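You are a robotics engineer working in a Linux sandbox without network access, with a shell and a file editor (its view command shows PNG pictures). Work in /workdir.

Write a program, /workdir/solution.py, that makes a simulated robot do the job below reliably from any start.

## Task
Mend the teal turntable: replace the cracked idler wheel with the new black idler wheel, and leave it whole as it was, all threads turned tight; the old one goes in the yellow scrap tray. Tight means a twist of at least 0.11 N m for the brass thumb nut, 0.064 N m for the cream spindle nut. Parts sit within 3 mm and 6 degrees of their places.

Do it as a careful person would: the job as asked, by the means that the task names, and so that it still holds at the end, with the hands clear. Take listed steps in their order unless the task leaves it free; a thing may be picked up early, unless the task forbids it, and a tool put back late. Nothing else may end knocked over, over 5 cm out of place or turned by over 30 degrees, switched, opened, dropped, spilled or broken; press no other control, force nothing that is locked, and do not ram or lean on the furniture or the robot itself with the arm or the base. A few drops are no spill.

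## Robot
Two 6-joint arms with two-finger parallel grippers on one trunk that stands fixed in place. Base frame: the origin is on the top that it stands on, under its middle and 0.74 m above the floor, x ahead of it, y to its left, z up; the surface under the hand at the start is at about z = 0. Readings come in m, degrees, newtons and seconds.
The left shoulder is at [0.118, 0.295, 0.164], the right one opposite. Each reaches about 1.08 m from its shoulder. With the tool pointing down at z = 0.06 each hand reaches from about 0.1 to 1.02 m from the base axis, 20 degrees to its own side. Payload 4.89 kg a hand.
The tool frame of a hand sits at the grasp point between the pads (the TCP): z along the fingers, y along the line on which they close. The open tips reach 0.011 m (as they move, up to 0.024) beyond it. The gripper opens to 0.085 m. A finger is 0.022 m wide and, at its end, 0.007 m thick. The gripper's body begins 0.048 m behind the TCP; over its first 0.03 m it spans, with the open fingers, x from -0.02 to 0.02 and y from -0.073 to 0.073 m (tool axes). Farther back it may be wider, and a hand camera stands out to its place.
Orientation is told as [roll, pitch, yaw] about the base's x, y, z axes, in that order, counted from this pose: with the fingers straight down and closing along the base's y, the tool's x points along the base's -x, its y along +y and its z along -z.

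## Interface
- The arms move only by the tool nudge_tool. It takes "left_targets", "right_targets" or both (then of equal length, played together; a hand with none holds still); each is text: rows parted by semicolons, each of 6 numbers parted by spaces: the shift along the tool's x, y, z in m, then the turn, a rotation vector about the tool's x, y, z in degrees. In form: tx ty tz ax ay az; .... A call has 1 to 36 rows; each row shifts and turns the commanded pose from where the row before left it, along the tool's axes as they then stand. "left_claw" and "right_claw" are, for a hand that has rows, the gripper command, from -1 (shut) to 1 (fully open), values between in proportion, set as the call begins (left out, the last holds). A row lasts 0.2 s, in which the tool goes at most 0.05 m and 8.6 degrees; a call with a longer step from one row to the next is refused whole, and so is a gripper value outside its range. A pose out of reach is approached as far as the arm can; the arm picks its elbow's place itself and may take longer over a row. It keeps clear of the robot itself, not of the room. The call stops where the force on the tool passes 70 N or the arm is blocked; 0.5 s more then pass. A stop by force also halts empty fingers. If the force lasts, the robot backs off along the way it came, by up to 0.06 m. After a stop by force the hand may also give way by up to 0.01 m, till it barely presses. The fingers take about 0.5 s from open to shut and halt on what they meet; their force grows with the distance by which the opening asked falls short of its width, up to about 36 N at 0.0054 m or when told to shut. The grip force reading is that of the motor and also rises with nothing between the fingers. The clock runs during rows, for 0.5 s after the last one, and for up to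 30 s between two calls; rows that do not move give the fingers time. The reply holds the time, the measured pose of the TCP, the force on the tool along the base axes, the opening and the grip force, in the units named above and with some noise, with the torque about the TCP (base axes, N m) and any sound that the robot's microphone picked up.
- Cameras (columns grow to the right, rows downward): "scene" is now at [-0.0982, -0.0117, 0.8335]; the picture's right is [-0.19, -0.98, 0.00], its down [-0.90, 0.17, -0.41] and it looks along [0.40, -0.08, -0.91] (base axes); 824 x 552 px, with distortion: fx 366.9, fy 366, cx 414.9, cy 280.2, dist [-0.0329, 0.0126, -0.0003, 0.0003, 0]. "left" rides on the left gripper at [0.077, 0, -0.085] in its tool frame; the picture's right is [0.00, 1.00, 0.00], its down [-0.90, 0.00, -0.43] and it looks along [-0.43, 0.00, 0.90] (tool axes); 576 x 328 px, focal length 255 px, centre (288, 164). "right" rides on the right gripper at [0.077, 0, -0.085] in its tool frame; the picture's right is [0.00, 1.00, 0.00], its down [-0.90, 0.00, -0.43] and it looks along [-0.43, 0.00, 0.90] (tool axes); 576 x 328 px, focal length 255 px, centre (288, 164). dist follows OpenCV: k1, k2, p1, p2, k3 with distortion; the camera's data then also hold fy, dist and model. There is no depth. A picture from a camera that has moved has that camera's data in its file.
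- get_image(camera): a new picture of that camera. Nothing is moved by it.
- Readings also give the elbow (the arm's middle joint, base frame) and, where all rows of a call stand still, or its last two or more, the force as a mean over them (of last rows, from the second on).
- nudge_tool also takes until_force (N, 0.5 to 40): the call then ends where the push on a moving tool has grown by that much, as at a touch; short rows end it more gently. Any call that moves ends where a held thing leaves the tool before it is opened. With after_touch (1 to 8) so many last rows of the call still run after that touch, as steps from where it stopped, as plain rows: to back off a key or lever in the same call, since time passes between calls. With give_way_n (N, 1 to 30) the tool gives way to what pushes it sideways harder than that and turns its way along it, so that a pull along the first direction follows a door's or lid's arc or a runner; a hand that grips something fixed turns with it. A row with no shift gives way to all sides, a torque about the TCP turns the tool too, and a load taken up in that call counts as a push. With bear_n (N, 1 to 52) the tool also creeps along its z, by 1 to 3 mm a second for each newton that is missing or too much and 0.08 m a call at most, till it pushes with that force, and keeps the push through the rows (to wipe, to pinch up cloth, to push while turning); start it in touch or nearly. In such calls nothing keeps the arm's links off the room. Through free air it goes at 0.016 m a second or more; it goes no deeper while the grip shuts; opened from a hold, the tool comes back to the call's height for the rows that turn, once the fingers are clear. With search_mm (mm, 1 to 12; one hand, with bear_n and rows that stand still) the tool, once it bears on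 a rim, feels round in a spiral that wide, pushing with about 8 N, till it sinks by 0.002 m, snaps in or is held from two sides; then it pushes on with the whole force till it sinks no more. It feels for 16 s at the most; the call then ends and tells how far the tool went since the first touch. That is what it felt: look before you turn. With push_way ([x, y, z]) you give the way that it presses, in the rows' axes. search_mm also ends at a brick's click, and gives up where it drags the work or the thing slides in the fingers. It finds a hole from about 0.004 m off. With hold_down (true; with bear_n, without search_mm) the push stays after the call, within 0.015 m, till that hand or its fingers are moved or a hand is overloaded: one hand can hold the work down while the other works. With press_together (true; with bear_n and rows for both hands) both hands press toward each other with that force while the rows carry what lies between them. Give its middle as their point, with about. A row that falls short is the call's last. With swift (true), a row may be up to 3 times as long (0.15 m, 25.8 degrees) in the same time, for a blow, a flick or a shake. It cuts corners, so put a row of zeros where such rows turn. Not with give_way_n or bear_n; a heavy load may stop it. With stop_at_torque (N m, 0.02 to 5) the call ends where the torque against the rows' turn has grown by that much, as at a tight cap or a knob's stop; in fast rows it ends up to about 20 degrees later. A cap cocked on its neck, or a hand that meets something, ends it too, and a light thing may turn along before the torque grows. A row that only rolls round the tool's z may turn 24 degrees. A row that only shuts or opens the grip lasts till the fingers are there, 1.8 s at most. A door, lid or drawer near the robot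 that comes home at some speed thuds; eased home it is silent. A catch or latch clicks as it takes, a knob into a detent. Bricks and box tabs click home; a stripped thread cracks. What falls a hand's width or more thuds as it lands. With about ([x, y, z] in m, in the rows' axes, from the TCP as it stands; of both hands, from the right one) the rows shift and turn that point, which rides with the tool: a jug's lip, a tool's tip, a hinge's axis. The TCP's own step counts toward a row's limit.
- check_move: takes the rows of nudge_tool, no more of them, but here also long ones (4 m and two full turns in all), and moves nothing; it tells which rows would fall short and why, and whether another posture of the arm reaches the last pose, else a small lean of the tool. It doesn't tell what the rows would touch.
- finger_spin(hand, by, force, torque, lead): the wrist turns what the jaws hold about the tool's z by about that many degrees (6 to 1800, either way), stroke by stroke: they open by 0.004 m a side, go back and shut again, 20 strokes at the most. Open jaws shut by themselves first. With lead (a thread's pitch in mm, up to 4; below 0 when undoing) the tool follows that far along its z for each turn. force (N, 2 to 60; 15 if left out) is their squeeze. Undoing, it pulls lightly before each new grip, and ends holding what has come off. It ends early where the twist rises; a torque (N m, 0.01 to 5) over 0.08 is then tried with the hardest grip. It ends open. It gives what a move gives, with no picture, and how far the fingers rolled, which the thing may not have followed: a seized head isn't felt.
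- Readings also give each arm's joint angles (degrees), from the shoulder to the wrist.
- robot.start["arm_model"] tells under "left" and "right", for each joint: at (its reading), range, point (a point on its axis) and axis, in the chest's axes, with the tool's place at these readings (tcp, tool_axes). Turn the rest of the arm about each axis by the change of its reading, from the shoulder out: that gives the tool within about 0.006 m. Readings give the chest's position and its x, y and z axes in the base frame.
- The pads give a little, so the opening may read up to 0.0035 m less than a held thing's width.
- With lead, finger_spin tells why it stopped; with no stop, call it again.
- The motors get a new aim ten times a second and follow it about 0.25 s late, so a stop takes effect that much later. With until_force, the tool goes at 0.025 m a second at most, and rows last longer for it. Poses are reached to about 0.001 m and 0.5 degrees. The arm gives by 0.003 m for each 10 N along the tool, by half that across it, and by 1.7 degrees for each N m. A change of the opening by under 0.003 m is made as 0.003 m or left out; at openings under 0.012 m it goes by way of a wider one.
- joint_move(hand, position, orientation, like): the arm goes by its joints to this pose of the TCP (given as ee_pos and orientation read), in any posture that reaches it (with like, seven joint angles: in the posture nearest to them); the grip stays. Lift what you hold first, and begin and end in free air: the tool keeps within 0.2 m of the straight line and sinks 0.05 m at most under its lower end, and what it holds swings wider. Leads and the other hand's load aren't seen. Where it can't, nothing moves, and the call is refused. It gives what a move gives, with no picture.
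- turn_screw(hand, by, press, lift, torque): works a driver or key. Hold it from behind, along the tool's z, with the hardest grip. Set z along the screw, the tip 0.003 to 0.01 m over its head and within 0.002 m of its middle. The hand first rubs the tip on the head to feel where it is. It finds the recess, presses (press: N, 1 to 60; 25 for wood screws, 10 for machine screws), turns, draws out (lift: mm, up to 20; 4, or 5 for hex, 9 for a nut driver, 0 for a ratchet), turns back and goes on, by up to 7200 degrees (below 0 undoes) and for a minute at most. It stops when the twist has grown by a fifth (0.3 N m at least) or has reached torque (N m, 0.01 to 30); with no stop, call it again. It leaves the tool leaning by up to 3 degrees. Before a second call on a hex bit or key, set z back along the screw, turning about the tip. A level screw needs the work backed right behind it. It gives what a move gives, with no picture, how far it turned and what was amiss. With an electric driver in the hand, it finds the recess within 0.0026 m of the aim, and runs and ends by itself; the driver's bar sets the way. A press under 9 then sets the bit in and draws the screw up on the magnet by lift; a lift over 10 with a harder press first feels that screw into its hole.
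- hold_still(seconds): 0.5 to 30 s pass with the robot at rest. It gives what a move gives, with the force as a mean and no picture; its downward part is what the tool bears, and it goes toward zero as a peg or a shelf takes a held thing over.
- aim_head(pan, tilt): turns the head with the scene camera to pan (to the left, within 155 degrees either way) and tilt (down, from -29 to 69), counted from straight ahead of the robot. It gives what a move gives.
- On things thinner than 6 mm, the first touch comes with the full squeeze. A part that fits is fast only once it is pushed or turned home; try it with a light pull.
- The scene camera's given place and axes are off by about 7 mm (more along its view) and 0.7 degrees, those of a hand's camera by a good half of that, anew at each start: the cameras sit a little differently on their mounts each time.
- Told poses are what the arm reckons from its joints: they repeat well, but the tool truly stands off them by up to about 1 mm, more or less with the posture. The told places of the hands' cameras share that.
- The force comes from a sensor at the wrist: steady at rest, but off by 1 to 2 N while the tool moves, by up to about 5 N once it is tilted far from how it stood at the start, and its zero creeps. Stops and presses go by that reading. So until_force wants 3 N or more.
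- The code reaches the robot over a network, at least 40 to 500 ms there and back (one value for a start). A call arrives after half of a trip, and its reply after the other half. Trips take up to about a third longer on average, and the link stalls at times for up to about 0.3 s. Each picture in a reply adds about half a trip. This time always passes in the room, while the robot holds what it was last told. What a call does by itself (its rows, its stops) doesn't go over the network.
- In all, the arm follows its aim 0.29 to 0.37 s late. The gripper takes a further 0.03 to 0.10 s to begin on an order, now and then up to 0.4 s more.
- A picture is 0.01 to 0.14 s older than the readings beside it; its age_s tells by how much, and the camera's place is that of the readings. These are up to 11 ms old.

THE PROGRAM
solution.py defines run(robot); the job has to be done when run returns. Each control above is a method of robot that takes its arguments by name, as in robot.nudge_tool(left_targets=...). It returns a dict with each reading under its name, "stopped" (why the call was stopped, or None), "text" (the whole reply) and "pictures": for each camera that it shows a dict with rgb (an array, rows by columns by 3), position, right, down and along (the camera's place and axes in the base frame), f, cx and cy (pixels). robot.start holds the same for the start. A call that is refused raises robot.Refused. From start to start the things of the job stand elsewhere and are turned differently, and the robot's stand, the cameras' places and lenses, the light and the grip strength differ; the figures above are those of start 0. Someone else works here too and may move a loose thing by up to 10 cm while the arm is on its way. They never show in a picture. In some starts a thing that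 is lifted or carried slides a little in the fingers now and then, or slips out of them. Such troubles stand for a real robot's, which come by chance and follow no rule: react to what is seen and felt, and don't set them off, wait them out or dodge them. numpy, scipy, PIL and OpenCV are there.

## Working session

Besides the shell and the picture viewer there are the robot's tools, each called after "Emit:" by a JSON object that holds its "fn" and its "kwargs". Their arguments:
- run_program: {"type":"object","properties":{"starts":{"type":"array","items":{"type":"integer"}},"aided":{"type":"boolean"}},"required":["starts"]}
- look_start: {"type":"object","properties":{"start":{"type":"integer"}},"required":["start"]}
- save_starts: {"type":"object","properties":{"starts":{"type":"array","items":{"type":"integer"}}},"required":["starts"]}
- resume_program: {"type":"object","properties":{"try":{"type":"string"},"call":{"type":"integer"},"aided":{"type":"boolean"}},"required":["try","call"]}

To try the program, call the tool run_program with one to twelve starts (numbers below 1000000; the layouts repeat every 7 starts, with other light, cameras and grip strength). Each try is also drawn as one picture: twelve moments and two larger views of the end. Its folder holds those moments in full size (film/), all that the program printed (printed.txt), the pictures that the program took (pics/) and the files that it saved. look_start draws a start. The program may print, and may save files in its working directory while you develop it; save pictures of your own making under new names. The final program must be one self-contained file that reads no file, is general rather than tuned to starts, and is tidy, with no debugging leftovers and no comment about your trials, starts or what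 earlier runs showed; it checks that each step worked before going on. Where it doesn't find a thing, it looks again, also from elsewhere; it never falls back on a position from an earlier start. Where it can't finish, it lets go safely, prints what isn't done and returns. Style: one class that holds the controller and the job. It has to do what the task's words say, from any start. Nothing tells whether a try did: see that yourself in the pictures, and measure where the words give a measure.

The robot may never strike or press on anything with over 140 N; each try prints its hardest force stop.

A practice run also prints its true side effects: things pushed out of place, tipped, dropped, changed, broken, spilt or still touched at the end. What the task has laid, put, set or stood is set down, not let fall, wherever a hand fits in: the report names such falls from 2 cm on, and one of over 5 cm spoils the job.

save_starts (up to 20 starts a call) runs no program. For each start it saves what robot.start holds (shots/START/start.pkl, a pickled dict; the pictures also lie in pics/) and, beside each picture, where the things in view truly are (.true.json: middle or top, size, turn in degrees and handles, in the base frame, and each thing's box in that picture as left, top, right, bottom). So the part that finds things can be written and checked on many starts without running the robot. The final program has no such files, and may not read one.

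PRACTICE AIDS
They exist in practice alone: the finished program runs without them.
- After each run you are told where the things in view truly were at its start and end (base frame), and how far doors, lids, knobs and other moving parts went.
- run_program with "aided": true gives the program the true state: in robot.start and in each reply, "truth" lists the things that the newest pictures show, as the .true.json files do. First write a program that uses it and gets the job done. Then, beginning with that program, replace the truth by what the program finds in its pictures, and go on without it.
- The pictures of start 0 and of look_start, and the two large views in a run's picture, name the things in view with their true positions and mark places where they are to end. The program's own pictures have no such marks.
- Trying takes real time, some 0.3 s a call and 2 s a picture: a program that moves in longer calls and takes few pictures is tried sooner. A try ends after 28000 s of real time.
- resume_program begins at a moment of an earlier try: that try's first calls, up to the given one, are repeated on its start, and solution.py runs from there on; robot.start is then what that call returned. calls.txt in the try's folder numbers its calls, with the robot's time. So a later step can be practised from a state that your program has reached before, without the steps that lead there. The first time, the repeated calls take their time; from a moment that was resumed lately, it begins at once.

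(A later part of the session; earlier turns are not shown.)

```bash
cd /workdir && wc -l dev/core.py && sed -n 1,380p dev/core.py
```

```text
1003 dev/core.py
"""Mends the teal turntable: takes it apart, swaps the idler wheel and builds it up again.

The left arm does the work. Everything is found by fitting its outline to the edges in the
pictures. A pose is the foot's x, y, z in the base frame (m), then its yaw and its slant about its
own y (radians); only a part that has fallen has a slant.
"""
from itertools import product
from types import SimpleNamespace

import cv2
import numpy as np
from scipy.ndimage import gaussian_filter1d
from scipy.spatial.transform import Rotation

# Colour mixes in which the inside of an outline is brighter than what lies round it.
DARK, LIGHT, CREAM = (-0.4, -0.4, -0.2), (0.35, 0.4, 0.25), (0.7, 0.0, -0.2)
RED, BLUE, BRASS, YELLOW = (0.7, -0.7, 0.0), (-0.7, 0.0, 0.7), (0.5, 0.2, -0.7), (0.3, 0.0, -0.3)
BROWN, TAN, STEEL = (1.2, -1.9, 0.55), (0.6, 0.1, 0.1), (-0.9, 0.6, 0.7)

UP = np.array([0.0, 0.0, 1.0])
STILL = np.zeros(6)
FINGERS_DOWN = np.diag([-1.0, 1.0, -1.0])
FULL_OPENING = 0.0853
LOOK_OPENING = 0.058
CRUISE = 0.162          # TCP height at which the fingers and a small part clear the turntable
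WRIST_LIMIT = 165.0     # usable travel of the last joint to each side, degrees
ARM_OFFSET = 0.135      # of the hand from the plane through the arm's first axis
DECK = 0.046
PITCH = 0.001           # of all three threads
THREAD = 0.006          # the length over which a tight nut is engaged
MOST_LEAN = 0.6         # of the hand, to take a part that lies aslant
TRIES = 12


class TurntableMender:
    """The controller and the job."""

    class Mishap(RuntimeError):
        """Something went wrong that calls for another look and another try."""

    def __init__(self, robot):
        self.robot = robot
        self.reading = robot.start
        self.camera_fix = np.zeros(6)
        self.held = None
        self.lean = 0.0
        self.headroom = CRUISE
        self.mishaps = 0
        self.tried_grips = []
        self.idle_twists = []
        self.describe_things()

    # ------------------------------------------------------------------ the job

    def run(self):
        steps = [
            ("find the turntable", self.get_ready),
            ("take off the cream spindle nut", lambda: self.take_off(self.spindle_nut)),
            ("take off the red centre ring", lambda: self.take_off(self.ring)),
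            ("take off the platter", lambda: self.take_off(self.platter)),
            ("take off the first brass thumb nut", lambda: self.take_off(self.thumb_nuts[0])),
            ("take off the second brass thumb nut", lambda: self.take_off(self.thumb_nuts[1])),
            ("take off the blue keeper bar", lambda: self.take_off(self.bar)),
            ("put the cracked wheel in the scrap tray", lambda: self.take_off(self.old_wheel)),
            ("fit the new wheel", lambda: self.put_on(self.new_wheel)),
            ("fit the blue keeper bar", lambda: self.put_on(self.bar)),
            ("screw on the first brass thumb nut", lambda: self.put_on(self.thumb_nuts[0])),
            ("screw on the second brass thumb nut", lambda: self.put_on(self.thumb_nuts[1])),
            ("fit the platter", lambda: self.put_on(self.platter)),
            ("fit the red centre ring", lambda: self.put_on(self.ring)),
            ("screw on the cream spindle nut", lambda: self.put_on(self.spindle_nut)),
        ]
        for number, (_, step) in enumerate(steps):
            try:
                self.mishaps, self.headroom = 0, CRUISE
                step()
            except (RuntimeError, self.robot.Refused) as trouble:
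                print(f"Stopped: {trouble}. Not done: {'; '.join(name for name, _ in steps[number:])}.")
                break
        else:
            print("The turntable is mended.")
        self.withdraw()

    def get_ready(self):
        self.clear_right_arm()
        self.choose_parking()
        scene = self.look("scene")
        for thing in (self.platter, self.tray, self.new_wheel):
            thing.pose = self.spot_from_afar(scene, thing)
        self.find_chassis(self.calibrate())

    def take_off(self, part):
        """Frees a part and sets it down in its place, until it is seen to lie there."""
        for _ in range(TRIES):
            try:
                if not self.held:
                    self.locate(part)
                    if self.is_parked(part):
                        return
                    self.take(part)
                self.park(part)
            except self.Mishap as mishap:
                self.recover(part, mishap)
        raise RuntimeError(f"the {part.name} could not be set aside")

    def put_on(self, part):
        """Brings a part to its seat and, if it is a nut, screws it tight, until it is seen to be home."""
        for _ in range(TRIES):
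            try:
                if self.held and part.askew:
                    self.park(part)
                if self.held:
                    self.insert(part)
                    continue
                if part is self.platter and self.is_parked(part):
                    self.locate_seat(part)
                self.locate(part)
                if self.is_home(part):
                    return
                if part.fitted and not part.tight:
                    self.screw_tight(part)
                else:
                    self.take(part)
            except self.Mishap as mishap:
                self.recover(part, mishap)
        raise RuntimeError(f"the {part.name} would not go on")

    def recover(self, part, mishap):
        """Takes the hand up, high enough to pass over the part however it may lie now."""
        print(f"Trying again: {mishap}.")
        self.mishaps += 1
        self.headroom = part.cruise
        try:
            if not self.held:
                self.loosen()
            self.rise(self.headroom)
        except self.Mishap as further:
            print(f"Then {further}.")

    def withdraw(self):
        """Sets down what is held, lets go and takes the hand well clear."""
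        for way_out in (self.park, self.set_down):
            try:
                if self.held:
                    way_out(self.held)
            except (RuntimeError, self.robot.Refused) as trouble:
                print(f"While letting go, {trouble}.")
        self.loosen()
        self.rise(0.3)

    def loosen(self):
        """Opens the fingers off whatever they may have shut on."""
        self.held = None
        if self.reading["left_grip_force"] > 4:
            self.play([STILL] * 2, opening=max(self.reading["left_opening"] + 0.009, 0.02))

    # ------------------------------------------------------------------ the things

    def describe_things(self):
        """Outlines and measures. Seats and places on the deck are given from the spindle, with x
        toward the tone arm and y away from the idler."""
        circle, box = self.circle, self.box

        def thing(name, outlines, **more):
            usual = dict(pose=None, symmetry=0, seat=None, fitted=False, twist=0, tight=False, parking=None,
                         on_deck=None, turn=0, cruise=CRUISE, twin=None, on_edge=False, postures=[{}])
            return SimpleNamespace(name=name, **{**usual, "outline": np.vstack(outlines), **more})

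        def drum(r, low, high, tone):
            return np.vstack([circle(r, high, -1, tone), circle(r, low, 1, tone)])

        def face(shape, *measures, tone):
            """A top face, whose near edge stands out against the part's own shaded wall."""
            return np.vstack([shape(*measures, -1, tone), shape(*measures, 1, np.add(tone, (0.1, 0.25, 0.1)))])

        self.mat = circle(0.0887, 0.042, 0, DARK)
        self.deck = box(-0.105, 0.181, -0.103, 0.103, DECK, 0, CREAM, 0.006)
        self.deck_with_platter = np.vstack([self.deck[np.linalg.norm(self.deck[:, :2], axis=1) > 0.125],
                                            circle(0.0887, 0.094, 0, DARK)])
        self.fittings = np.vstack([box(0.137, 0.16, -0.085, 0.08, 0.112, 0, CREAM, 0.004)] + [
            circle(r, top, 0, STEEL) + np.r_[x, y, np.zeros(11)] for x, y, r, top in (
                (0, 0, 0.003, 0.123), (0, 0, 0.008, 0.07), (0, -0.041, 0.003, 0.064), (0, -0.0668, 0.003, 0.069),
                (0.032, -0.0668, 0.004, 0.085), (-0.032, -0.0668, 0.004, 0.085))])
        self.chassis = thing("turntable", [self.deck_with_platter], symmetry=2 * np.pi, floors=[0.0], height=DECK)
        self.tray = thing("scrap tray", [box(-0.06, 0.06, -0.05, 0.05, 0.025, side, YELLOW, 0.01) for side in (0, -1)],
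                          symmetry=np.pi, floors=[0.0], height=0.025)
        # tips: height of the fingertips over the foot; entry: height at which the foot meets its peg;
        # floors: heights at which the foot may rest; turn: degrees by which the grip avoids the neighbours.
        self.spindle_nut = thing(
            "cream spindle nut", [drum(0.0158, 0.001, 0.015, LIGHT), circle(0.012, 0.0183, 1, LIGHT)[::2]],
            width=0.032, height=0.018, tips=0.003, seat=(0, 0, 0.11), entry=0.124, twist=0.064,
            floors=[0.0, DECK, 0.094, 0.116])
        self.ring = thing(
            "red centre ring", [face(circle, 0.0189, 0.015, tone=RED), circle(0.0126, 0.015, 1, np.negative(RED))],
            width=0.038, height=0.015, tips=0.002, seat=(0, 0, 0.094), entry=0.11, floors=[0.0, DECK, 0.094])
        self.platter = thing(
            "platter", [self.mat, circle(0.0118, 0.0576, 0, LIGHT), circle(0.0196, 0.042, 1, LIGHT)],
            width=0.024, height=0.057, tips=0.044, seat=(0, 0, 0.052), entry=0.107, cruise=0.215, floors=[0.052, 0.0])
        self.thumb_nuts = [thing(
            "brass thumb nut", [face(circle, 0.0095, 0.012, tone=BRASS), circle(0.0033, 0.012, 0, DARK)],
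            width=0.02, height=0.012, tips=0.002, seat=(x, -0.0668, 0.0745), entry=0.085, twist=0.11, on_deck=place,
            floors=[DECK, 0.0, 0.062, 0.08, 0.109]) for x, place in ((0.032, (0.072, 0.066)), (-0.032, (0.032, 0.072)))]
        flat, on_edge = [dict(outline=face(box, -0.0397, 0.0397, 0.0001 - width / 2, width / 2 - 0.0001, height, tone=BLUE),
                              width=width, height=height, tips=tips, on_edge=width < height)
                         for width, height, tips in ((0.016, 0.006, 0.0008), (0.006, 0.016, 0.008))]
        self.bar = thing(
            "blue keeper bar", [flat["outline"]], **flat, postures=[flat, on_edge], seat=(0, -0.0668, 0.0685), entry=0.085,
            symmetry=np.pi, on_deck=(-0.045, 0.072), floors=[DECK, 0.0, 0.0685])
        brown_tyre = np.vstack([circle(0.0217, 0.0102, -1, BROWN), circle(0.0217, 0.0102, 1, TAN)])
        self.old_wheel, self.new_wheel = [thing(
            name, [tyre, circle(0.0158, 0.0093, 0, disc), face(circle, 0.0079, 0.016, tone=BRASS)],
            width=0.044, height=0.016, tips=0.001, seat=(0, -0.0668, 0.052), entry=0.069, turn=45, floors=floors,
            on_deck=(-0.07, 0.0))
            for name, tyre, disc, floors in (
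                ("cracked idler wheel", brown_tyre, STEEL, [0.004, 0.0, DECK, 0.052]),
                ("black idler wheel", drum(0.0217, 0.0012, 0.0102, DARK), LIGHT, [0.016, 0.0, DECK, 0.052]))]
        self.parts = [self.spindle_nut, self.ring, self.platter, *self.thumb_nuts, self.bar, self.old_wheel, self.new_wheel]
        for part in self.parts:
            part.fitted = part is not self.new_wheel
        for one, other in (self.thumb_nuts, (self.old_wheel, self.new_wheel)):
            one.twin, other.twin = other, one

    def on_chassis(self, x, y, z):
        """The pose of a place that is given in the turntable's own axes."""
        pose = self.chassis.pose
        return np.r_[pose[:2] + Rotation.from_rotvec(UP * pose[3]).apply([x, y, 0])[:2], z, pose[3], 0]

    def seat(self, part):
        return self.on_chassis(*part.seat)

    @staticmethod
    def is_flat(part):
        return not part.on_edge and not part.pose[4]

    def is_seated(self, part):
        """Whether the part's measured pose is on its seat; a nut may stand anywhere on its thread."""
        off = part.pose - self.seat(part)
        square = self.is_flat(part) and (not part.symmetry or abs(np.sin(off[3])) < 0.06)
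        return square and np.linalg.norm(off[:2]) < 0.0025 and -0.002 < off[2] < (THREAD + 0.003 if part.twist else 0.002)

    def is_home(self, part):
        return part.fitted and (not part.twist or part.tight and part.pose[2] < part.seat[2] + 0.0025)

    def is_parked(self, part):
        if part.fitted or part.parking is None or not self.is_flat(part):
            return False
        if part is self.old_wheel:
            self.locate(self.tray)
            off = Rotation.from_rotvec(-UP * self.tray.pose[3]).apply(part.pose[:3] - self.tray.pose[:3])
            return np.all(np.abs(off) < [0.04, 0.03, 0.008])
        return np.linalg.norm(part.pose[:2] - part.parking[:2]) < 0.02 and abs(part.pose[2] - part.parking[2]) < 0.004

    def grip_yaw(self, part, pose, turn=0):
        """The hand's yaw, in degrees, for a part at this pose: the usual one, or this turn from it."""
        on_deck = self.chassis.pose is not None and np.linalg.norm(pose[:2] - self.chassis.pose[:2]) < 0.13
        usual = np.degrees(self.chassis.pose[3]) + part.turn if on_deck else -90.0
        yaw = np.degrees(pose[3]) if part.symmetry or pose[4] else usual
        yaw = (yaw + turn + 140) % 180 - 140
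        return yaw if self.wrist_can(yaw, pose) else yaw + 180

    def grip_point(self, part):
        axis = Rotation.from_euler("ZY", [part.pose[3], np.clip(part.pose[4], -MOST_LEAN, MOST_LEAN)]).apply(UP)
        return part.pose[:3] + axis * (part.tips + self.tip(part.width))

    def plan_grip(self, part):
        """Point, yaw, lean and opening to take a part: the usual ones, unless they are blocked or have failed."""
        middle, gap = self.grip_point(part), 0.009 if part.turn else 0.012
        if part.fitted:
            return middle, self.grip_yaw(part, part.pose), 0.0, part.width + gap
        around = self.neighbours(part)
        turns = [0] if part.symmetry or part.pose[4] else range(0, 180, 15)
        slides = range(-5, 6) if part.symmetry else range(-1, 2)
        grips = []
        for turn, slide, margin in product(turns, slides, (gap, 0.006)):
            yaw = self.grip_yaw(part, part.pose, turn)
            lean = np.degrees(np.clip(part.pose[4], -MOST_LEAN, MOST_LEAN) * np.cos(np.radians(yaw) - part.pose[3]))
            axes = self.tool_axes(yaw, lean)
            point = middle + axes[:, 0] * 0.006 * slide
            room = self.room_for_hand(part, (around - point) @ axes, margin)
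            unusual = 0.0004 * abs(slide) ** 0.5 + 0.0002 * bool(turn) + 0.05 * (gap - margin)
            failed = sum(np.exp(-(np.sin(np.radians(yaw - b)) / 0.5) ** 2 - np.sum((point - a) ** 2) / 0.01 ** 2)
                         for a, b in self.tried_grips)
            grips.append((min(room, 0.003) - unusual - 0.004 * failed, (point, yaw, lean, part.width + margin)))
        return max(grips, key=lambda grip: grip[0])[1]

    def neighbours(self, part):
        """Points on the edges of everything else that is known to stand about."""
        things = [(self.deck, self.chassis.pose), (self.fittings, self.chassis.pose), (self.tray.outline, self.tray.pose)]
        things += [(other.outline, self.seat(other) if other.fitted else other.pose) for other in self.parts if other is not part]
        return np.vstack([self.placed(outline, pose)[0] for outline, pose in things if pose is not None])

    def room_for_hand(self, part, points, margin):
        """How far points, given in the tool's axes, stay from the hand as it comes down and shuts on a part."""
        back = self.tip(part.width) - points[:, 2]
        half_width = np.interp(back, [0.036, 0.042], [0.011, 0.02])
        inner = (back < 0.068) * part.width / 2
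        outer = (part.width + margin) / 2 + np.interp(back, [0, 0.006, 0.036, 0.042, 0.048, 0.066],
                                                      [0.008, 0.012, 0.013, 0.018, 0.032, 0.04])
        x, y = np.abs(points[:, :2].T)
        return np.min(np.maximum.reduce([x - half_width, y - outer, inner - y])[back > -0.0005], initial=1.0)

    # ------------------------------------------------------------------ handling

    def take(self, part):
        """Gets a part into the hand and up to the carrying height."""
        self.straddle(part)
        if part.fitted and part.twist:
            self.unscrew(part)
        else:
            self.grip(part)
        self.held = part
        self.lift(part)
        self.tried_grips = []

    def straddle(self, part):
        """Lowers the open fingers round a part."""
        point, yaw, lean, opening = self.plan_grip(part)
        self.tried_grips.append((point, yaw))
        self.travel(point, yaw, opening=opening)
        self.lean_hand(lean)
        if self.approach(point + UP * (part.height - part.tips + 0.003), yaw):
            if not self.feel_down(self.tcp[2] - point[2], 5, 0.004) or self.tcp[2] < point[2] + 0.002:
                return
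        raise self.Mishap(f"the fingers touched something before they were round the {part.name}")

    def grip(self, part):
        """Shuts the fingers on a part and notes where it is in the hand."""
        self.play([STILL] * 2, opening=0)
        if not self.grips(part):
            self.release(part)
            raise self.Mishap(f"the fingers missed the {part.name}")
        part.offset = (part.pose[:3] - self.tcp) @ self.axes * [1, 0, 1]
        part.askew = not self.is_flat(part) or abs(part.offset[0]) > 0.01

    def grips(self, part):
        return -0.004 < self.reading["left_opening"] - part.width < 0.002 and self.reading["left_grip_force"] > 8

    def release(self, part):
        self.held = None
        self.play([STILL] * 2, opening=part.width + 0.009)
        self.shift(UP * (part.height - part.tips + 0.004), step=0.01)

    def lift(self, part):
        """Draws the held part gently off what it sits on and up to the carrying height."""
        on_peg = np.linalg.norm(part.pose[:2] - self.seat(part)[:2]) < 0.01
        start = self.tcp[2]
        part.fitted = part.tight = False
        if not self.shift(UP * max(part.entry - part.pose[2] + 0.003 if on_peg else 0.0, 0.012), 0.003, until_force=10):
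            self.feel_down(max(self.tcp[2] - start, 0.001), 4, 0.002)
            self.release(part)
            raise self.Mishap(f"the {part.name} is held fast")
        self.rise(part.cruise)

    def check_hold(self, part):
        """Looks whether the held part has slid down in the fingers, and allows for it."""
        view = self.look()
        view.discs = []
        pose, quality = self.fit([view], part.outline, part.pose, [0.0004, 0.0004, 0.005, 0], 16)
        if quality > 0.4 and abs(pose[2] - part.pose[2]) > 0.0015:
            part.offset = part.offset + UP * (pose[2] - part.pose[2]) @ self.axes
            self.follow(part)

    def hand_for(self, part, point, yaw):
        """Where the TCP has to be for the held part's foot to be at a point."""
        return point[:3] - self.tool_axes(yaw) @ part.offset

    def park(self, part):
        """Sets the held part down in its place on the table, on the deck or in the tray."""
        if part is self.old_wheel:
            self.locate(self.tray)
            part.parking = self.tray.pose + [0, 0, 0.004, 0, 0]
        elif part.on_deck:
            if self.mishaps:
                self.locate_seat(part)
            part.parking = self.on_chassis(*part.on_deck, DECK)
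        yaw = self.grip_yaw(part, part.parking)
        self.travel(self.hand_for(part, part.parking, yaw), yaw, part.cruise)
        self.check_hold(part)
        self.set_down(part, part.parking[2])
        if part.on_edge:
```

```bash
cd /workdir && sed -n 380,760p dev/core.py
```

```text
        if part.on_edge:
            self.tip_over(part)

    def set_down(self, part, floor=None):
        """Lowers the held part until it rests, on this floor if one is given, and lets go of it."""
        gap = part.pose[2] - (floor or 0.0)
        rests = self.feel_down(max(gap - 0.01, 0.001), 5, 0.005) or self.feel_down(0.018, 3, 0.002)
        if floor is not None and (not rests or part.pose[2] > floor + 0.009 + 0.003 * self.mishaps):
            raise self.Mishap(f"the {part.name} did not come to rest in its place")
        self.release(part)

    def tip_over(self, part):
        """Lays flat a part that stands on its edge, by drawing its top toward the middle of the deck."""
        self.straddle(part)
        across = self.axes[:, 1] * [1, 1, 0]
        self.shift(across * 0.025 * np.sign((self.chassis.pose - part.pose)[:3] @ across), 0.003, until_force=5)

    def insert(self, part):
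        """Puts the held part on its peg and lets go of it there; if it does not go on, sets it aside again."""
        for _ in range(2):
            if self.lower_home(part):
                part.fitted = True
                return self.release(part)
            self.lift(part)
        self.park(part)

    def lower_home(self, part):
        """Brings the held part over its peg and feels down; true if it comes to rest at the right height."""
        if part is not self.platter:
            self.locate_seat(part)
        seat = self.seat(part)
        home, yaw = seat[2] + (THREAD if part.twist else 0), self.grip_yaw(part, seat)
        if part is self.platter:
            self.travel(seat, yaw, part.cruise)
        self.check_hold(part)
        if not (self.approach(self.hand_for(part, np.r_[seat[:2], part.entry + 0.004], yaw), yaw)
                and self.feel_down(part.pose[2] - home + 0.005, 6, 0.003 if part is self.platter else 0.0015)):
            return False
        if part.pose[2] > home + 0.002:
            self.check_hold(part)
        if part.pose[2] > home + 0.0025:
            self.play([STILL] * 2, bear_n=8, search_mm=3)
        return part.pose[2] < home + 0.0025

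    # ------------------------------------------------------------------ threads

    def regrip(self, nut, wrist):
        """Opens, winds the wrist back to this angle and grips the nut at its present height."""
        self.play([STILL] + self.roll_rows(self.wrist - wrist), opening=nut.width + 0.008)
        self.idle_twists.append(self.reading["left_torque"][2])
        rise = self.grip_point(nut)[2] - self.tcp[2]
        if abs(rise) > 0.0013:
            self.shift(UP * rise)
        self.grip(nut)

    def turn_nut(self, nut, degrees, pace=24, **options):
        """Turns the gripped nut clockwise (below 0: undoes it), following the thread; gives the turn made."""
        before = self.wrist
        degrees = np.clip(degrees, before - WRIST_LIMIT, before + WRIST_LIMIT)
        self.play(self.roll_rows(degrees, PITCH * degrees / 360, pace), **options)
        turned = before - self.wrist
        nut.pose[2] = np.clip(nut.pose[2] - PITCH * turned / 360, nut.seat[2], nut.seat[2] + THREAD)
        return turned

    def comes_off(self, nut):
        """Pulls lightly at the gripped nut and tells whether it follows."""
        before = self.tcp[2]
        return self.shift(UP * 0.005, 0.0007, until_force=5) and self.tcp[2] > before + 0.002

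    def unscrew(self, nut):
        for _ in range(14):
            self.regrip(nut, -WRIST_LIMIT)
            self.turn_nut(nut, -2 * WRIST_LIMIT)
            if nut.pose[2] > nut.seat[2] + THREAD - 0.0003 and self.comes_off(nut):
                return self.follow(nut)
        self.release(nut)
        raise RuntimeError(f"the {nut.name} does not come off")

    def screw_tight(self, nut):
        """Screws down a nut that sits on its stud; if its thread does not catch, lifts it off again."""
        self.straddle(nut)
        turned, caught = 0.0, False
        for stroke in range(14):
            self.regrip(nut, WRIST_LIMIT)
            if stroke == 0 and nut.pose[2] > nut.seat[2] + 0.003:
                turned += self.turn_nut(nut, 2 * WRIST_LIMIT, bear_n=4)
            else:
                pace = 24 if nut.pose[2] > nut.seat[2] + 0.002 else 9.3
                turned += self.turn_nut(nut, 2 * WRIST_LIMIT, pace, stop_at_torque=0.07)
            if self.reading["stopped"] and self.tighten(nut):
                nut.tight = True
                break
            if turned > 600 and not caught:
                if self.comes_off(nut):
                    self.held = nut
                    return self.lift(nut)
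                caught = True
        self.release(nut)

    def tighten(self, nut):
        """Turns the gripped nut on in small steps; true once its twist is above what is asked, beyond doubt."""
        if self.wrist < 75 - WRIST_LIMIT:
            self.regrip(nut, 0)
        zero, twists = np.mean(self.idle_twists[-6:]), []
        while len(twists) < 6 or len(twists) < 24 and max(twists) > 0.04:
            self.turn_nut(nut, 3)
            twists.append(self.reading["left_torque"][2] - zero)
            if sum(twist > nut.twist + 0.035 for twist in twists) == 2 or twists[-1] > nut.twist + 0.1:
                return True
        return False

    # ------------------------------------------------------------------ finding

    def spot_from_afar(self, scene, thing):
        found = self.spot(scene, thing, np.array([0.25, 0, 0, 0, 0]), 0.5, thing.floors[:1], np.pi, least=0.45)
        return next(filter(self.can_reach, found), None)

    def choose_parking(self):
        """Picks bare patches of table for the platter, the ring and the spindle nut: within easy reach,
        a berth apart, and well to the left of where the work goes on."""
        for place, height in (([0.29, -0.02], 0.36), ([0.3, 0.08], 0.42), ([0.36, -0.1], 0.5)):
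            self.travel(self.arm_base("left") + place, 0, height)
            xy, room = self.free_table(self.look())
            for part, least, wanted, berth in ((self.platter, 0.1, 0.11, 0.135), (self.ring, 0.04, 0.08, 0.07),
                                               (self.spindle_nut, 0.04, 0.08, 0.07)):
                free = room > least
                if not free.any():
                    break
                best = xy[free][np.argmax(xy[free] @ [-0.3, 1.0] + 15 * np.minimum(room[free], wanted))]
                part.parking = np.r_[best, 0, 0, 0]
                room[np.linalg.norm(xy - best, axis=-1) < berth] = 0
            else:
                return
        raise RuntimeError("there is no room on the table to set the parts aside")

    def free_table(self, view):
        """A grid of places before the left arm, each with its distance from anything but bare table,
        which is known by having the commonest hue."""
        base, cell = self.arm_base("left"), 0.005
        xy = base + np.stack(np.meshgrid(np.arange(0.1, 0.65, cell), np.arange(-0.35, 0.35, cell)), -1)
        ground = np.dstack([xy, np.zeros(xy.shape[:2])])
        uv = self.project(view, ground).astype(np.float32)
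        rgb = cv2.remap(cv2.blur(view.rgb, (3, 3)), uv[..., 0], uv[..., 1], cv2.INTER_LINEAR) + 4
        hue, seen = np.log(rgb[..., ::2] / rgb[..., 1:2]), self.in_sight(view, ground)
        samples = hue[seen][::11]
        table = samples[np.argmax(np.sum(np.linalg.norm(samples[:, None] - samples, axis=-1) < 0.07, axis=1))]
        bare = cv2.medianBlur(np.uint8(seen & (np.linalg.norm(hue - table, axis=-1) < 0.13)), 3)
        room = cv2.distanceTransform(np.pad(bare, 1), cv2.DIST_L2, 5)[1:-1, 1:-1] * cell
        return xy, room * (np.linalg.norm(xy - base, axis=-1) > 0.305)

    def calibrate(self):
        """Finds how the hand camera sits on its mount, from views of the platter's mat, and gives these."""
        for guess, yaw, height in self.places_to_look(self.platter):
            self.travel(guess, yaw, max(height, 0.24))
            found = self.spot(self.look(), self.platter, guess, 0.15, self.platter.floors[:1], least=0.0)
            if not found:
                continue
            views = []
            for yaw, off in ((-90, [0, 0, 0.22]), (-90, [0, 0, CRUISE]), (0, [0, 0, CRUISE]), (90, [0, 0, CRUISE]),
                             (90, [0.02, 0.02, 0.22])):
                self.go((np.r_[found[0][:2], 0] + off, yaw))
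                views.append(self.look())
            start = np.r_[found[0][:2], self.platter.seat[2], 0, 0]
            self.platter.pose, quality = self.fit(views, self.mat, start, [0.02, 0.02, 0, 0], 16, calibrate=True)
            if quality > 0.85:
                return views
            self.camera_fix = np.zeros(6)
        raise RuntimeError("the platter was not found")

    def find_chassis(self, views):
        """Finds which way the turntable faces under its platter."""
        fits = [self.fit(views, self.chassis.outline, pose + [0, 0, 0, flip, 0], [0.001, 0.001, 0, 0.05], 8)
                for view in views[:3] for pose in self.spot(view, self.chassis, self.platter.pose, 0.002, [0.0], np.pi)
                for flip in (0, np.pi)]
        if not fits:
            raise RuntimeError("the turntable's deck was not found")
        self.chassis.pose = max(fits, key=lambda fit: fit[1])[0]

    def places_to_look(self, thing):
        """Poses, with a yaw and a height for the hand: where the thing was last seen, where the scene
        camera sees it, and then all over the bench."""
        if thing.pose is not None:
            last, yaw = np.r_[thing.pose[:4], 0], self.grip_yaw(thing, thing.pose)
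            yield last, self.other_yaw(yaw, last), CRUISE
            yield last, yaw, CRUISE
            yield last, 60.0, 0.25
        pose = self.spot_from_afar(self.look("scene"), thing)
        if pose is not None:
            yield pose, self.grip_yaw(thing, pose), 0.25
        for x, y in ((0.2, 0.05), (0.33, 0.3), (0.36, 0.5), (0.2, -0.2), (0.05, -0.28)):
            for yaw in (-60.0, 60.0):
                yield np.array([x, y, 0, 0 if thing.pose is None else thing.pose[3], 0]), yaw, 0.3

    def locate(self, thing):
        """Finds a thing and measures its pose from two views above it."""
        if thing.fitted:
            views, guess = self.locate_seat(thing), self.seat(thing)
            if thing.twist and thing.pose is not None:
                guess[2] = thing.pose[2]
            thing.pose = guess
            thing.fitted = self.measure(thing, views, guess) and self.is_seated(thing)
            if thing.fitted:
                return
        for number, (guess, yaw, height) in enumerate(self.places_to_look(thing)):
            self.travel(guess, yaw, height, None if self.held else LOOK_OPENING)
            view = self.look()
            fallen = number > 0 and self.mishaps > 0 and thing.seat is not None
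            for pose in filter(self.can_reach, self.sightings(view, thing, guess, 0.85 * height, fallen)):
                if self.measure(thing, self.two_views(pose, self.grip_yaw(thing, pose), view), pose):
                    thing.fitted = thing.seat is not None and self.is_seated(thing)
                    return
        raise RuntimeError(f"the {thing.name} was not found")

    def sightings(self, view, thing, guess, radius, fallen):
        """Poses at which a view shows a thing: as expected, elsewhere and, if it may have fallen, aslant or on edge."""
        vars(thing).update(thing.postures[0])
        yield from self.spot(view, thing, guess, 0.012, [guess[2]], 0.1)[:2]
        yield from self.spot(view, thing, guess, radius, thing.floors, 0.6 if thing is self.chassis else np.pi)[:2]
        if fallen:
            for posture in thing.postures[::-1]:
                vars(thing).update(posture)
                slants = [0] if thing.on_edge else [0.3, 0.55, 0.8]
                yield from self.spot(view, thing, guess, radius, [0.0, DECK], np.pi, slants=slants)[:2]

    def measure(self, thing, views, guess):
        """Fits a thing's pose to the views; false if they do not show it there."""
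        spread = np.array([0.004, 0.004, 0.004, 0.1 if thing.symmetry else 0.3 * bool(guess[4]), 0.15 * bool(guess[4])])
        along = np.array([np.cos(guess[3]), np.sin(guess[3]), 0, 0, 0])
        starts = [guess + along * 0.007 * k for k in ((0, -1, 1, -2, 2, -3, 3) if thing is self.bar else [0])]
        pose, quality = max((self.fit(views, thing.outline, start, spread, 8) for start in starts), key=lambda fit: fit[1])
        if quality < 0.6:
            return False
        floor = min(thing.floors, key=lambda z: abs(z - pose[2]))
        resting, as_resting = self.fit(views, thing.outline, np.r_[pose[:2], floor, pose[3], 0], spread * [1, 1, 0, 1, 0], 2.5)
        thing.pose = resting if abs(floor - pose[2]) < 0.002 and as_resting > quality - 0.12 else pose
        return True

    def locate_seat(self, part):
        """Measures the turntable anew from two views above a part's seat, and gives these views."""
        self.chassis.outline = self.deck_with_platter if self.platter.fitted else self.deck
        for least in (0.78, 0.6, 0.5):
            seat = self.seat(part)
            views = self.two_views(seat, self.grip_yaw(part, seat))
            pose, quality = self.fit(views, self.chassis.outline, self.chassis.pose, [0.005, 0.005, 0.001, 0.05], 16)
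            if quality > least:
                self.chassis.pose = pose
                return views
            self.locate(self.chassis)
        raise RuntimeError("the turntable was not found")

    def other_yaw(self, yaw, point):
        """A yaw a quarter turn from this one."""
        return yaw - 90 if yaw > -45 and self.wrist_can(yaw - 90, point) else yaw + 90

    def two_views(self, pose, yaw, first=None):
        """Two pictures from above a pose, a quarter turn apart, the last at this yaw; `first` is the
        picture just taken, which serves if it is from the right place."""
        if first is None or np.linalg.norm(self.tcp - np.r_[pose[:2], CRUISE]) > 0.015 or abs(self.yaw - yaw) < 60:
            self.travel(pose, self.other_yaw(yaw, pose), opening=None if self.held else LOOK_OPENING)
            first = self.look()
        self.travel(pose, yaw)
        return [first, self.look()]

    def spot(self, view, thing, centre, radius, floors, swing=0.0, least=0.55, slants=(0,)):
        """The poses, best first, at which a view shows the thing, within a radius and a swing of yaw of a pose."""
        size = np.linalg.norm(thing.outline[:, :2], axis=1).max()
        scale = view.f[0] / np.linalg.norm(view.pos - np.r_[centre[:2], floors[0] + thing.height])
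        blur = np.clip(size * scale / 16, 1.0, 5.0)
        cell = 1.4 * blur / scale
        line = np.arange(-np.ceil(radius / cell), np.ceil(radius / cell) + 1) * cell
        grid = np.stack(np.meshgrid(line, line), -1).reshape(-1, 2)
        grid = grid[np.linalg.norm(grid, axis=1) < radius + cell] + centre[:2]
        rows = thing.outline[np.linspace(0, len(thing.outline) - 1, 64).astype(int)]
        smooth = cv2.GaussianBlur(view.rgb, (0, 0), blur)
        fields = {}
        for tone in set(map(tuple, rows[:, 10:])):
            slope = np.dstack(np.gradient(smooth @ np.float32(tone))[::-1])
            fields[tone] = slope / (np.linalg.norm(slope, axis=2, keepdims=True) + np.float32(2.5 / blur))
        trials = []
        for floor, slant in product(floors, slants):
            z, sweep = floor + size * np.sin(slant), swing if slant else min(swing, thing.symmetry / 2)
            steps = int(np.ceil(sweep * size * (1 if thing.symmetry else slant) / cell / 2))
            for yaw in centre[3] + np.linspace(-sweep, sweep, 1 + 2 * steps):
                score = self.agreement(view, fields, rows, np.c_[grid, np.full(len(grid), z)], yaw, slant)
                trials += [(score[i], np.r_[grid[i], z, yaw, slant]) for i in np.argsort(-score)[:40]]
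        found, tried = [], []
        for score, pose in sorted(trials, key=lambda trial: -trial[0]):
            if len(tried) == 6 or score < 0.2:
                break
            if any(np.linalg.norm(pose[:3] - other[:3]) < 0.4 * size for other in tried):
                continue
            tried.append(pose)
            spread = [3 * cell, 3 * cell, 0.03 if view.tool is None else 0.002 + 0.15 * size * bool(pose[4]),
                      3 * cell / size * bool(thing.symmetry or pose[4]), 0.15 * bool(pose[4])]
            pose, quality = self.fit([view], thing.outline, pose, spread, 3 * blur)
            twin = thing.twin and (self.seat(thing.twin) if thing.twin.fitted and self.chassis.pose is not None else thing.twin.pose)
            if quality >= least and (twin is None or np.linalg.norm(pose[:2] - twin[:2]) > 0.7 * thing.width):
                found.append((quality + score, pose))
        return [pose for _, pose in sorted(found, key=lambda entry: -entry[0])]

    def agreement(self, view, fields, rows, places, yaw, slant):
        """For each place, how well the picture's slopes run across an outline that stands there."""
        total, count = np.zeros(len(places)), np.zeros(len(places))
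        for row, p, t, n in zip(rows, *self.placed(rows, np.array([0, 0, 0, yaw, slant]))):
            points = places + p
            uv = self.project(view, points)
            along = self.project(view, points + 1e-4 * t) - uv
            inward = np.c_[along[:, 1], -along[:, 0]] / (np.linalg.norm(along, axis=1, keepdims=True) + 1e-9)
            used = (row[9] * ((view.pos - points) @ n) >= 0) & np.all((uv > 0) & (uv < np.array(view.rgb.shape[1::-1]) - 1), 1)
            column, line = np.rint(uv[used]).astype(int).T
            total[used] += np.sum(fields[tuple(row[10:])][line, column] * inward[used], 1)
            count += used
        return total / np.maximum(count, 0.4 * len(rows))

    # ------------------------------------------------------------------ outlines

    @staticmethod
    def circle(r, z, side, tone):
        """Rows of point, tangent, outward normal, side (1 near, -1 far, 0 all) and inner tone."""
        n = int(np.clip(r / 0.0004, 20, 120))
        a = (np.arange(n) + 0.5) * 2 * np.pi / n
        c, s, o = np.cos(a), np.sin(a), np.zeros(n)
        return np.c_[r * c, r * s, o + z, -s, c, o, c, s, o, o + side, np.tile(tone, (n, 1))]

    @staticmethod
    def box(x0, x1, y0, y1, z, side, tone, pitch=0.002):
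        """The same rows for a level rectangle, without its corners."""
        corners = np.array([[x0, y0, z], [x1, y0, z], [x1, y1, z], [x0, y1, z]])
        rows = []
        for a, b in zip(corners, np.roll(corners, -1, 0)):
            length = np.linalg.norm(b - a)
            t = (b - a) / length
            rows += [np.r_[a + t * d, t, t[1], -t[0], 0, side, tone] for d in np.arange(pitch, length - pitch / 2, pitch)]
        return np.array(rows)

    @staticmethod
    def placed(outline, pose):
        """An outline's points, tangents and normals at a pose."""
        turn = Rotation.from_euler("ZY", pose[3:]).as_matrix()
        return outline[:, :3] @ turn.T + pose[:3], outline[:, 3:6] @ turn.T, outline[:, 6:9] @ turn.T

    # ------------------------------------------------------------------ seeing

    def look(self, camera="left"):
        picture = self.robot.get_image(camera=camera)["pictures"][camera]
        view = SimpleNamespace(
            rgb=picture["rgb"].astype(np.float32), told_pos=np.array(picture["position"], float),
            told_axes=np.array([picture["right"], picture["down"], picture["along"]], float),
            f=np.array([picture["f"], picture.get("fy", picture["f"])]),
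            centre=np.array([picture["cx"], picture["cy"]]) - 0.5, dist=picture.get("dist"), tool=None)
        if camera != "left":
            return self.mount(view, np.zeros(6))
        view.tool, view.opening = (self.tcp, self.axes), self.reading["left_opening"]
        view.discs = []
        if self.held:
            size = np.linalg.norm(self.held.outline[:, :2], axis=1).max()
            view.discs += [(self.held.pose[:3] + UP * z, size + 0.001) for z in (0, self.held.height)]
        return self.mount(view, self.camera_fix)

    @staticmethod
    def mount(view, fix):
        """Sets a view's camera from its told place and the correction `fix` (shift, turn)."""
        view.pos = view.told_pos + fix[:3] @ view.told_axes
        view.axes = Rotation.from_rotvec(fix[3:]).as_matrix().T @ view.told_axes
        return view

    @staticmethod
    def project(view, points):
        q = (points - view.pos) @ view.axes.T
        uv = q[..., :2] / np.maximum(q[..., 2:], 1e-3)
        if view.dist is not None:
            r2 = np.minimum(np.sum(uv ** 2, -1, keepdims=True), 2.5)
            uv = uv * (1 + r2 * (view.dist[0] + r2 * view.dist[1]))
        return uv * view.f + view.centre

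    def in_sight(self, view, points):
        """Which points lie in the picture and not behind the fingers or the held part."""
        uv = self.project(view, points)
        seen = np.all((uv > 3) & (uv < np.array(view.rgb.shape[1::-1]) - 4), -1)
        if view.tool is None:
            return seen
```

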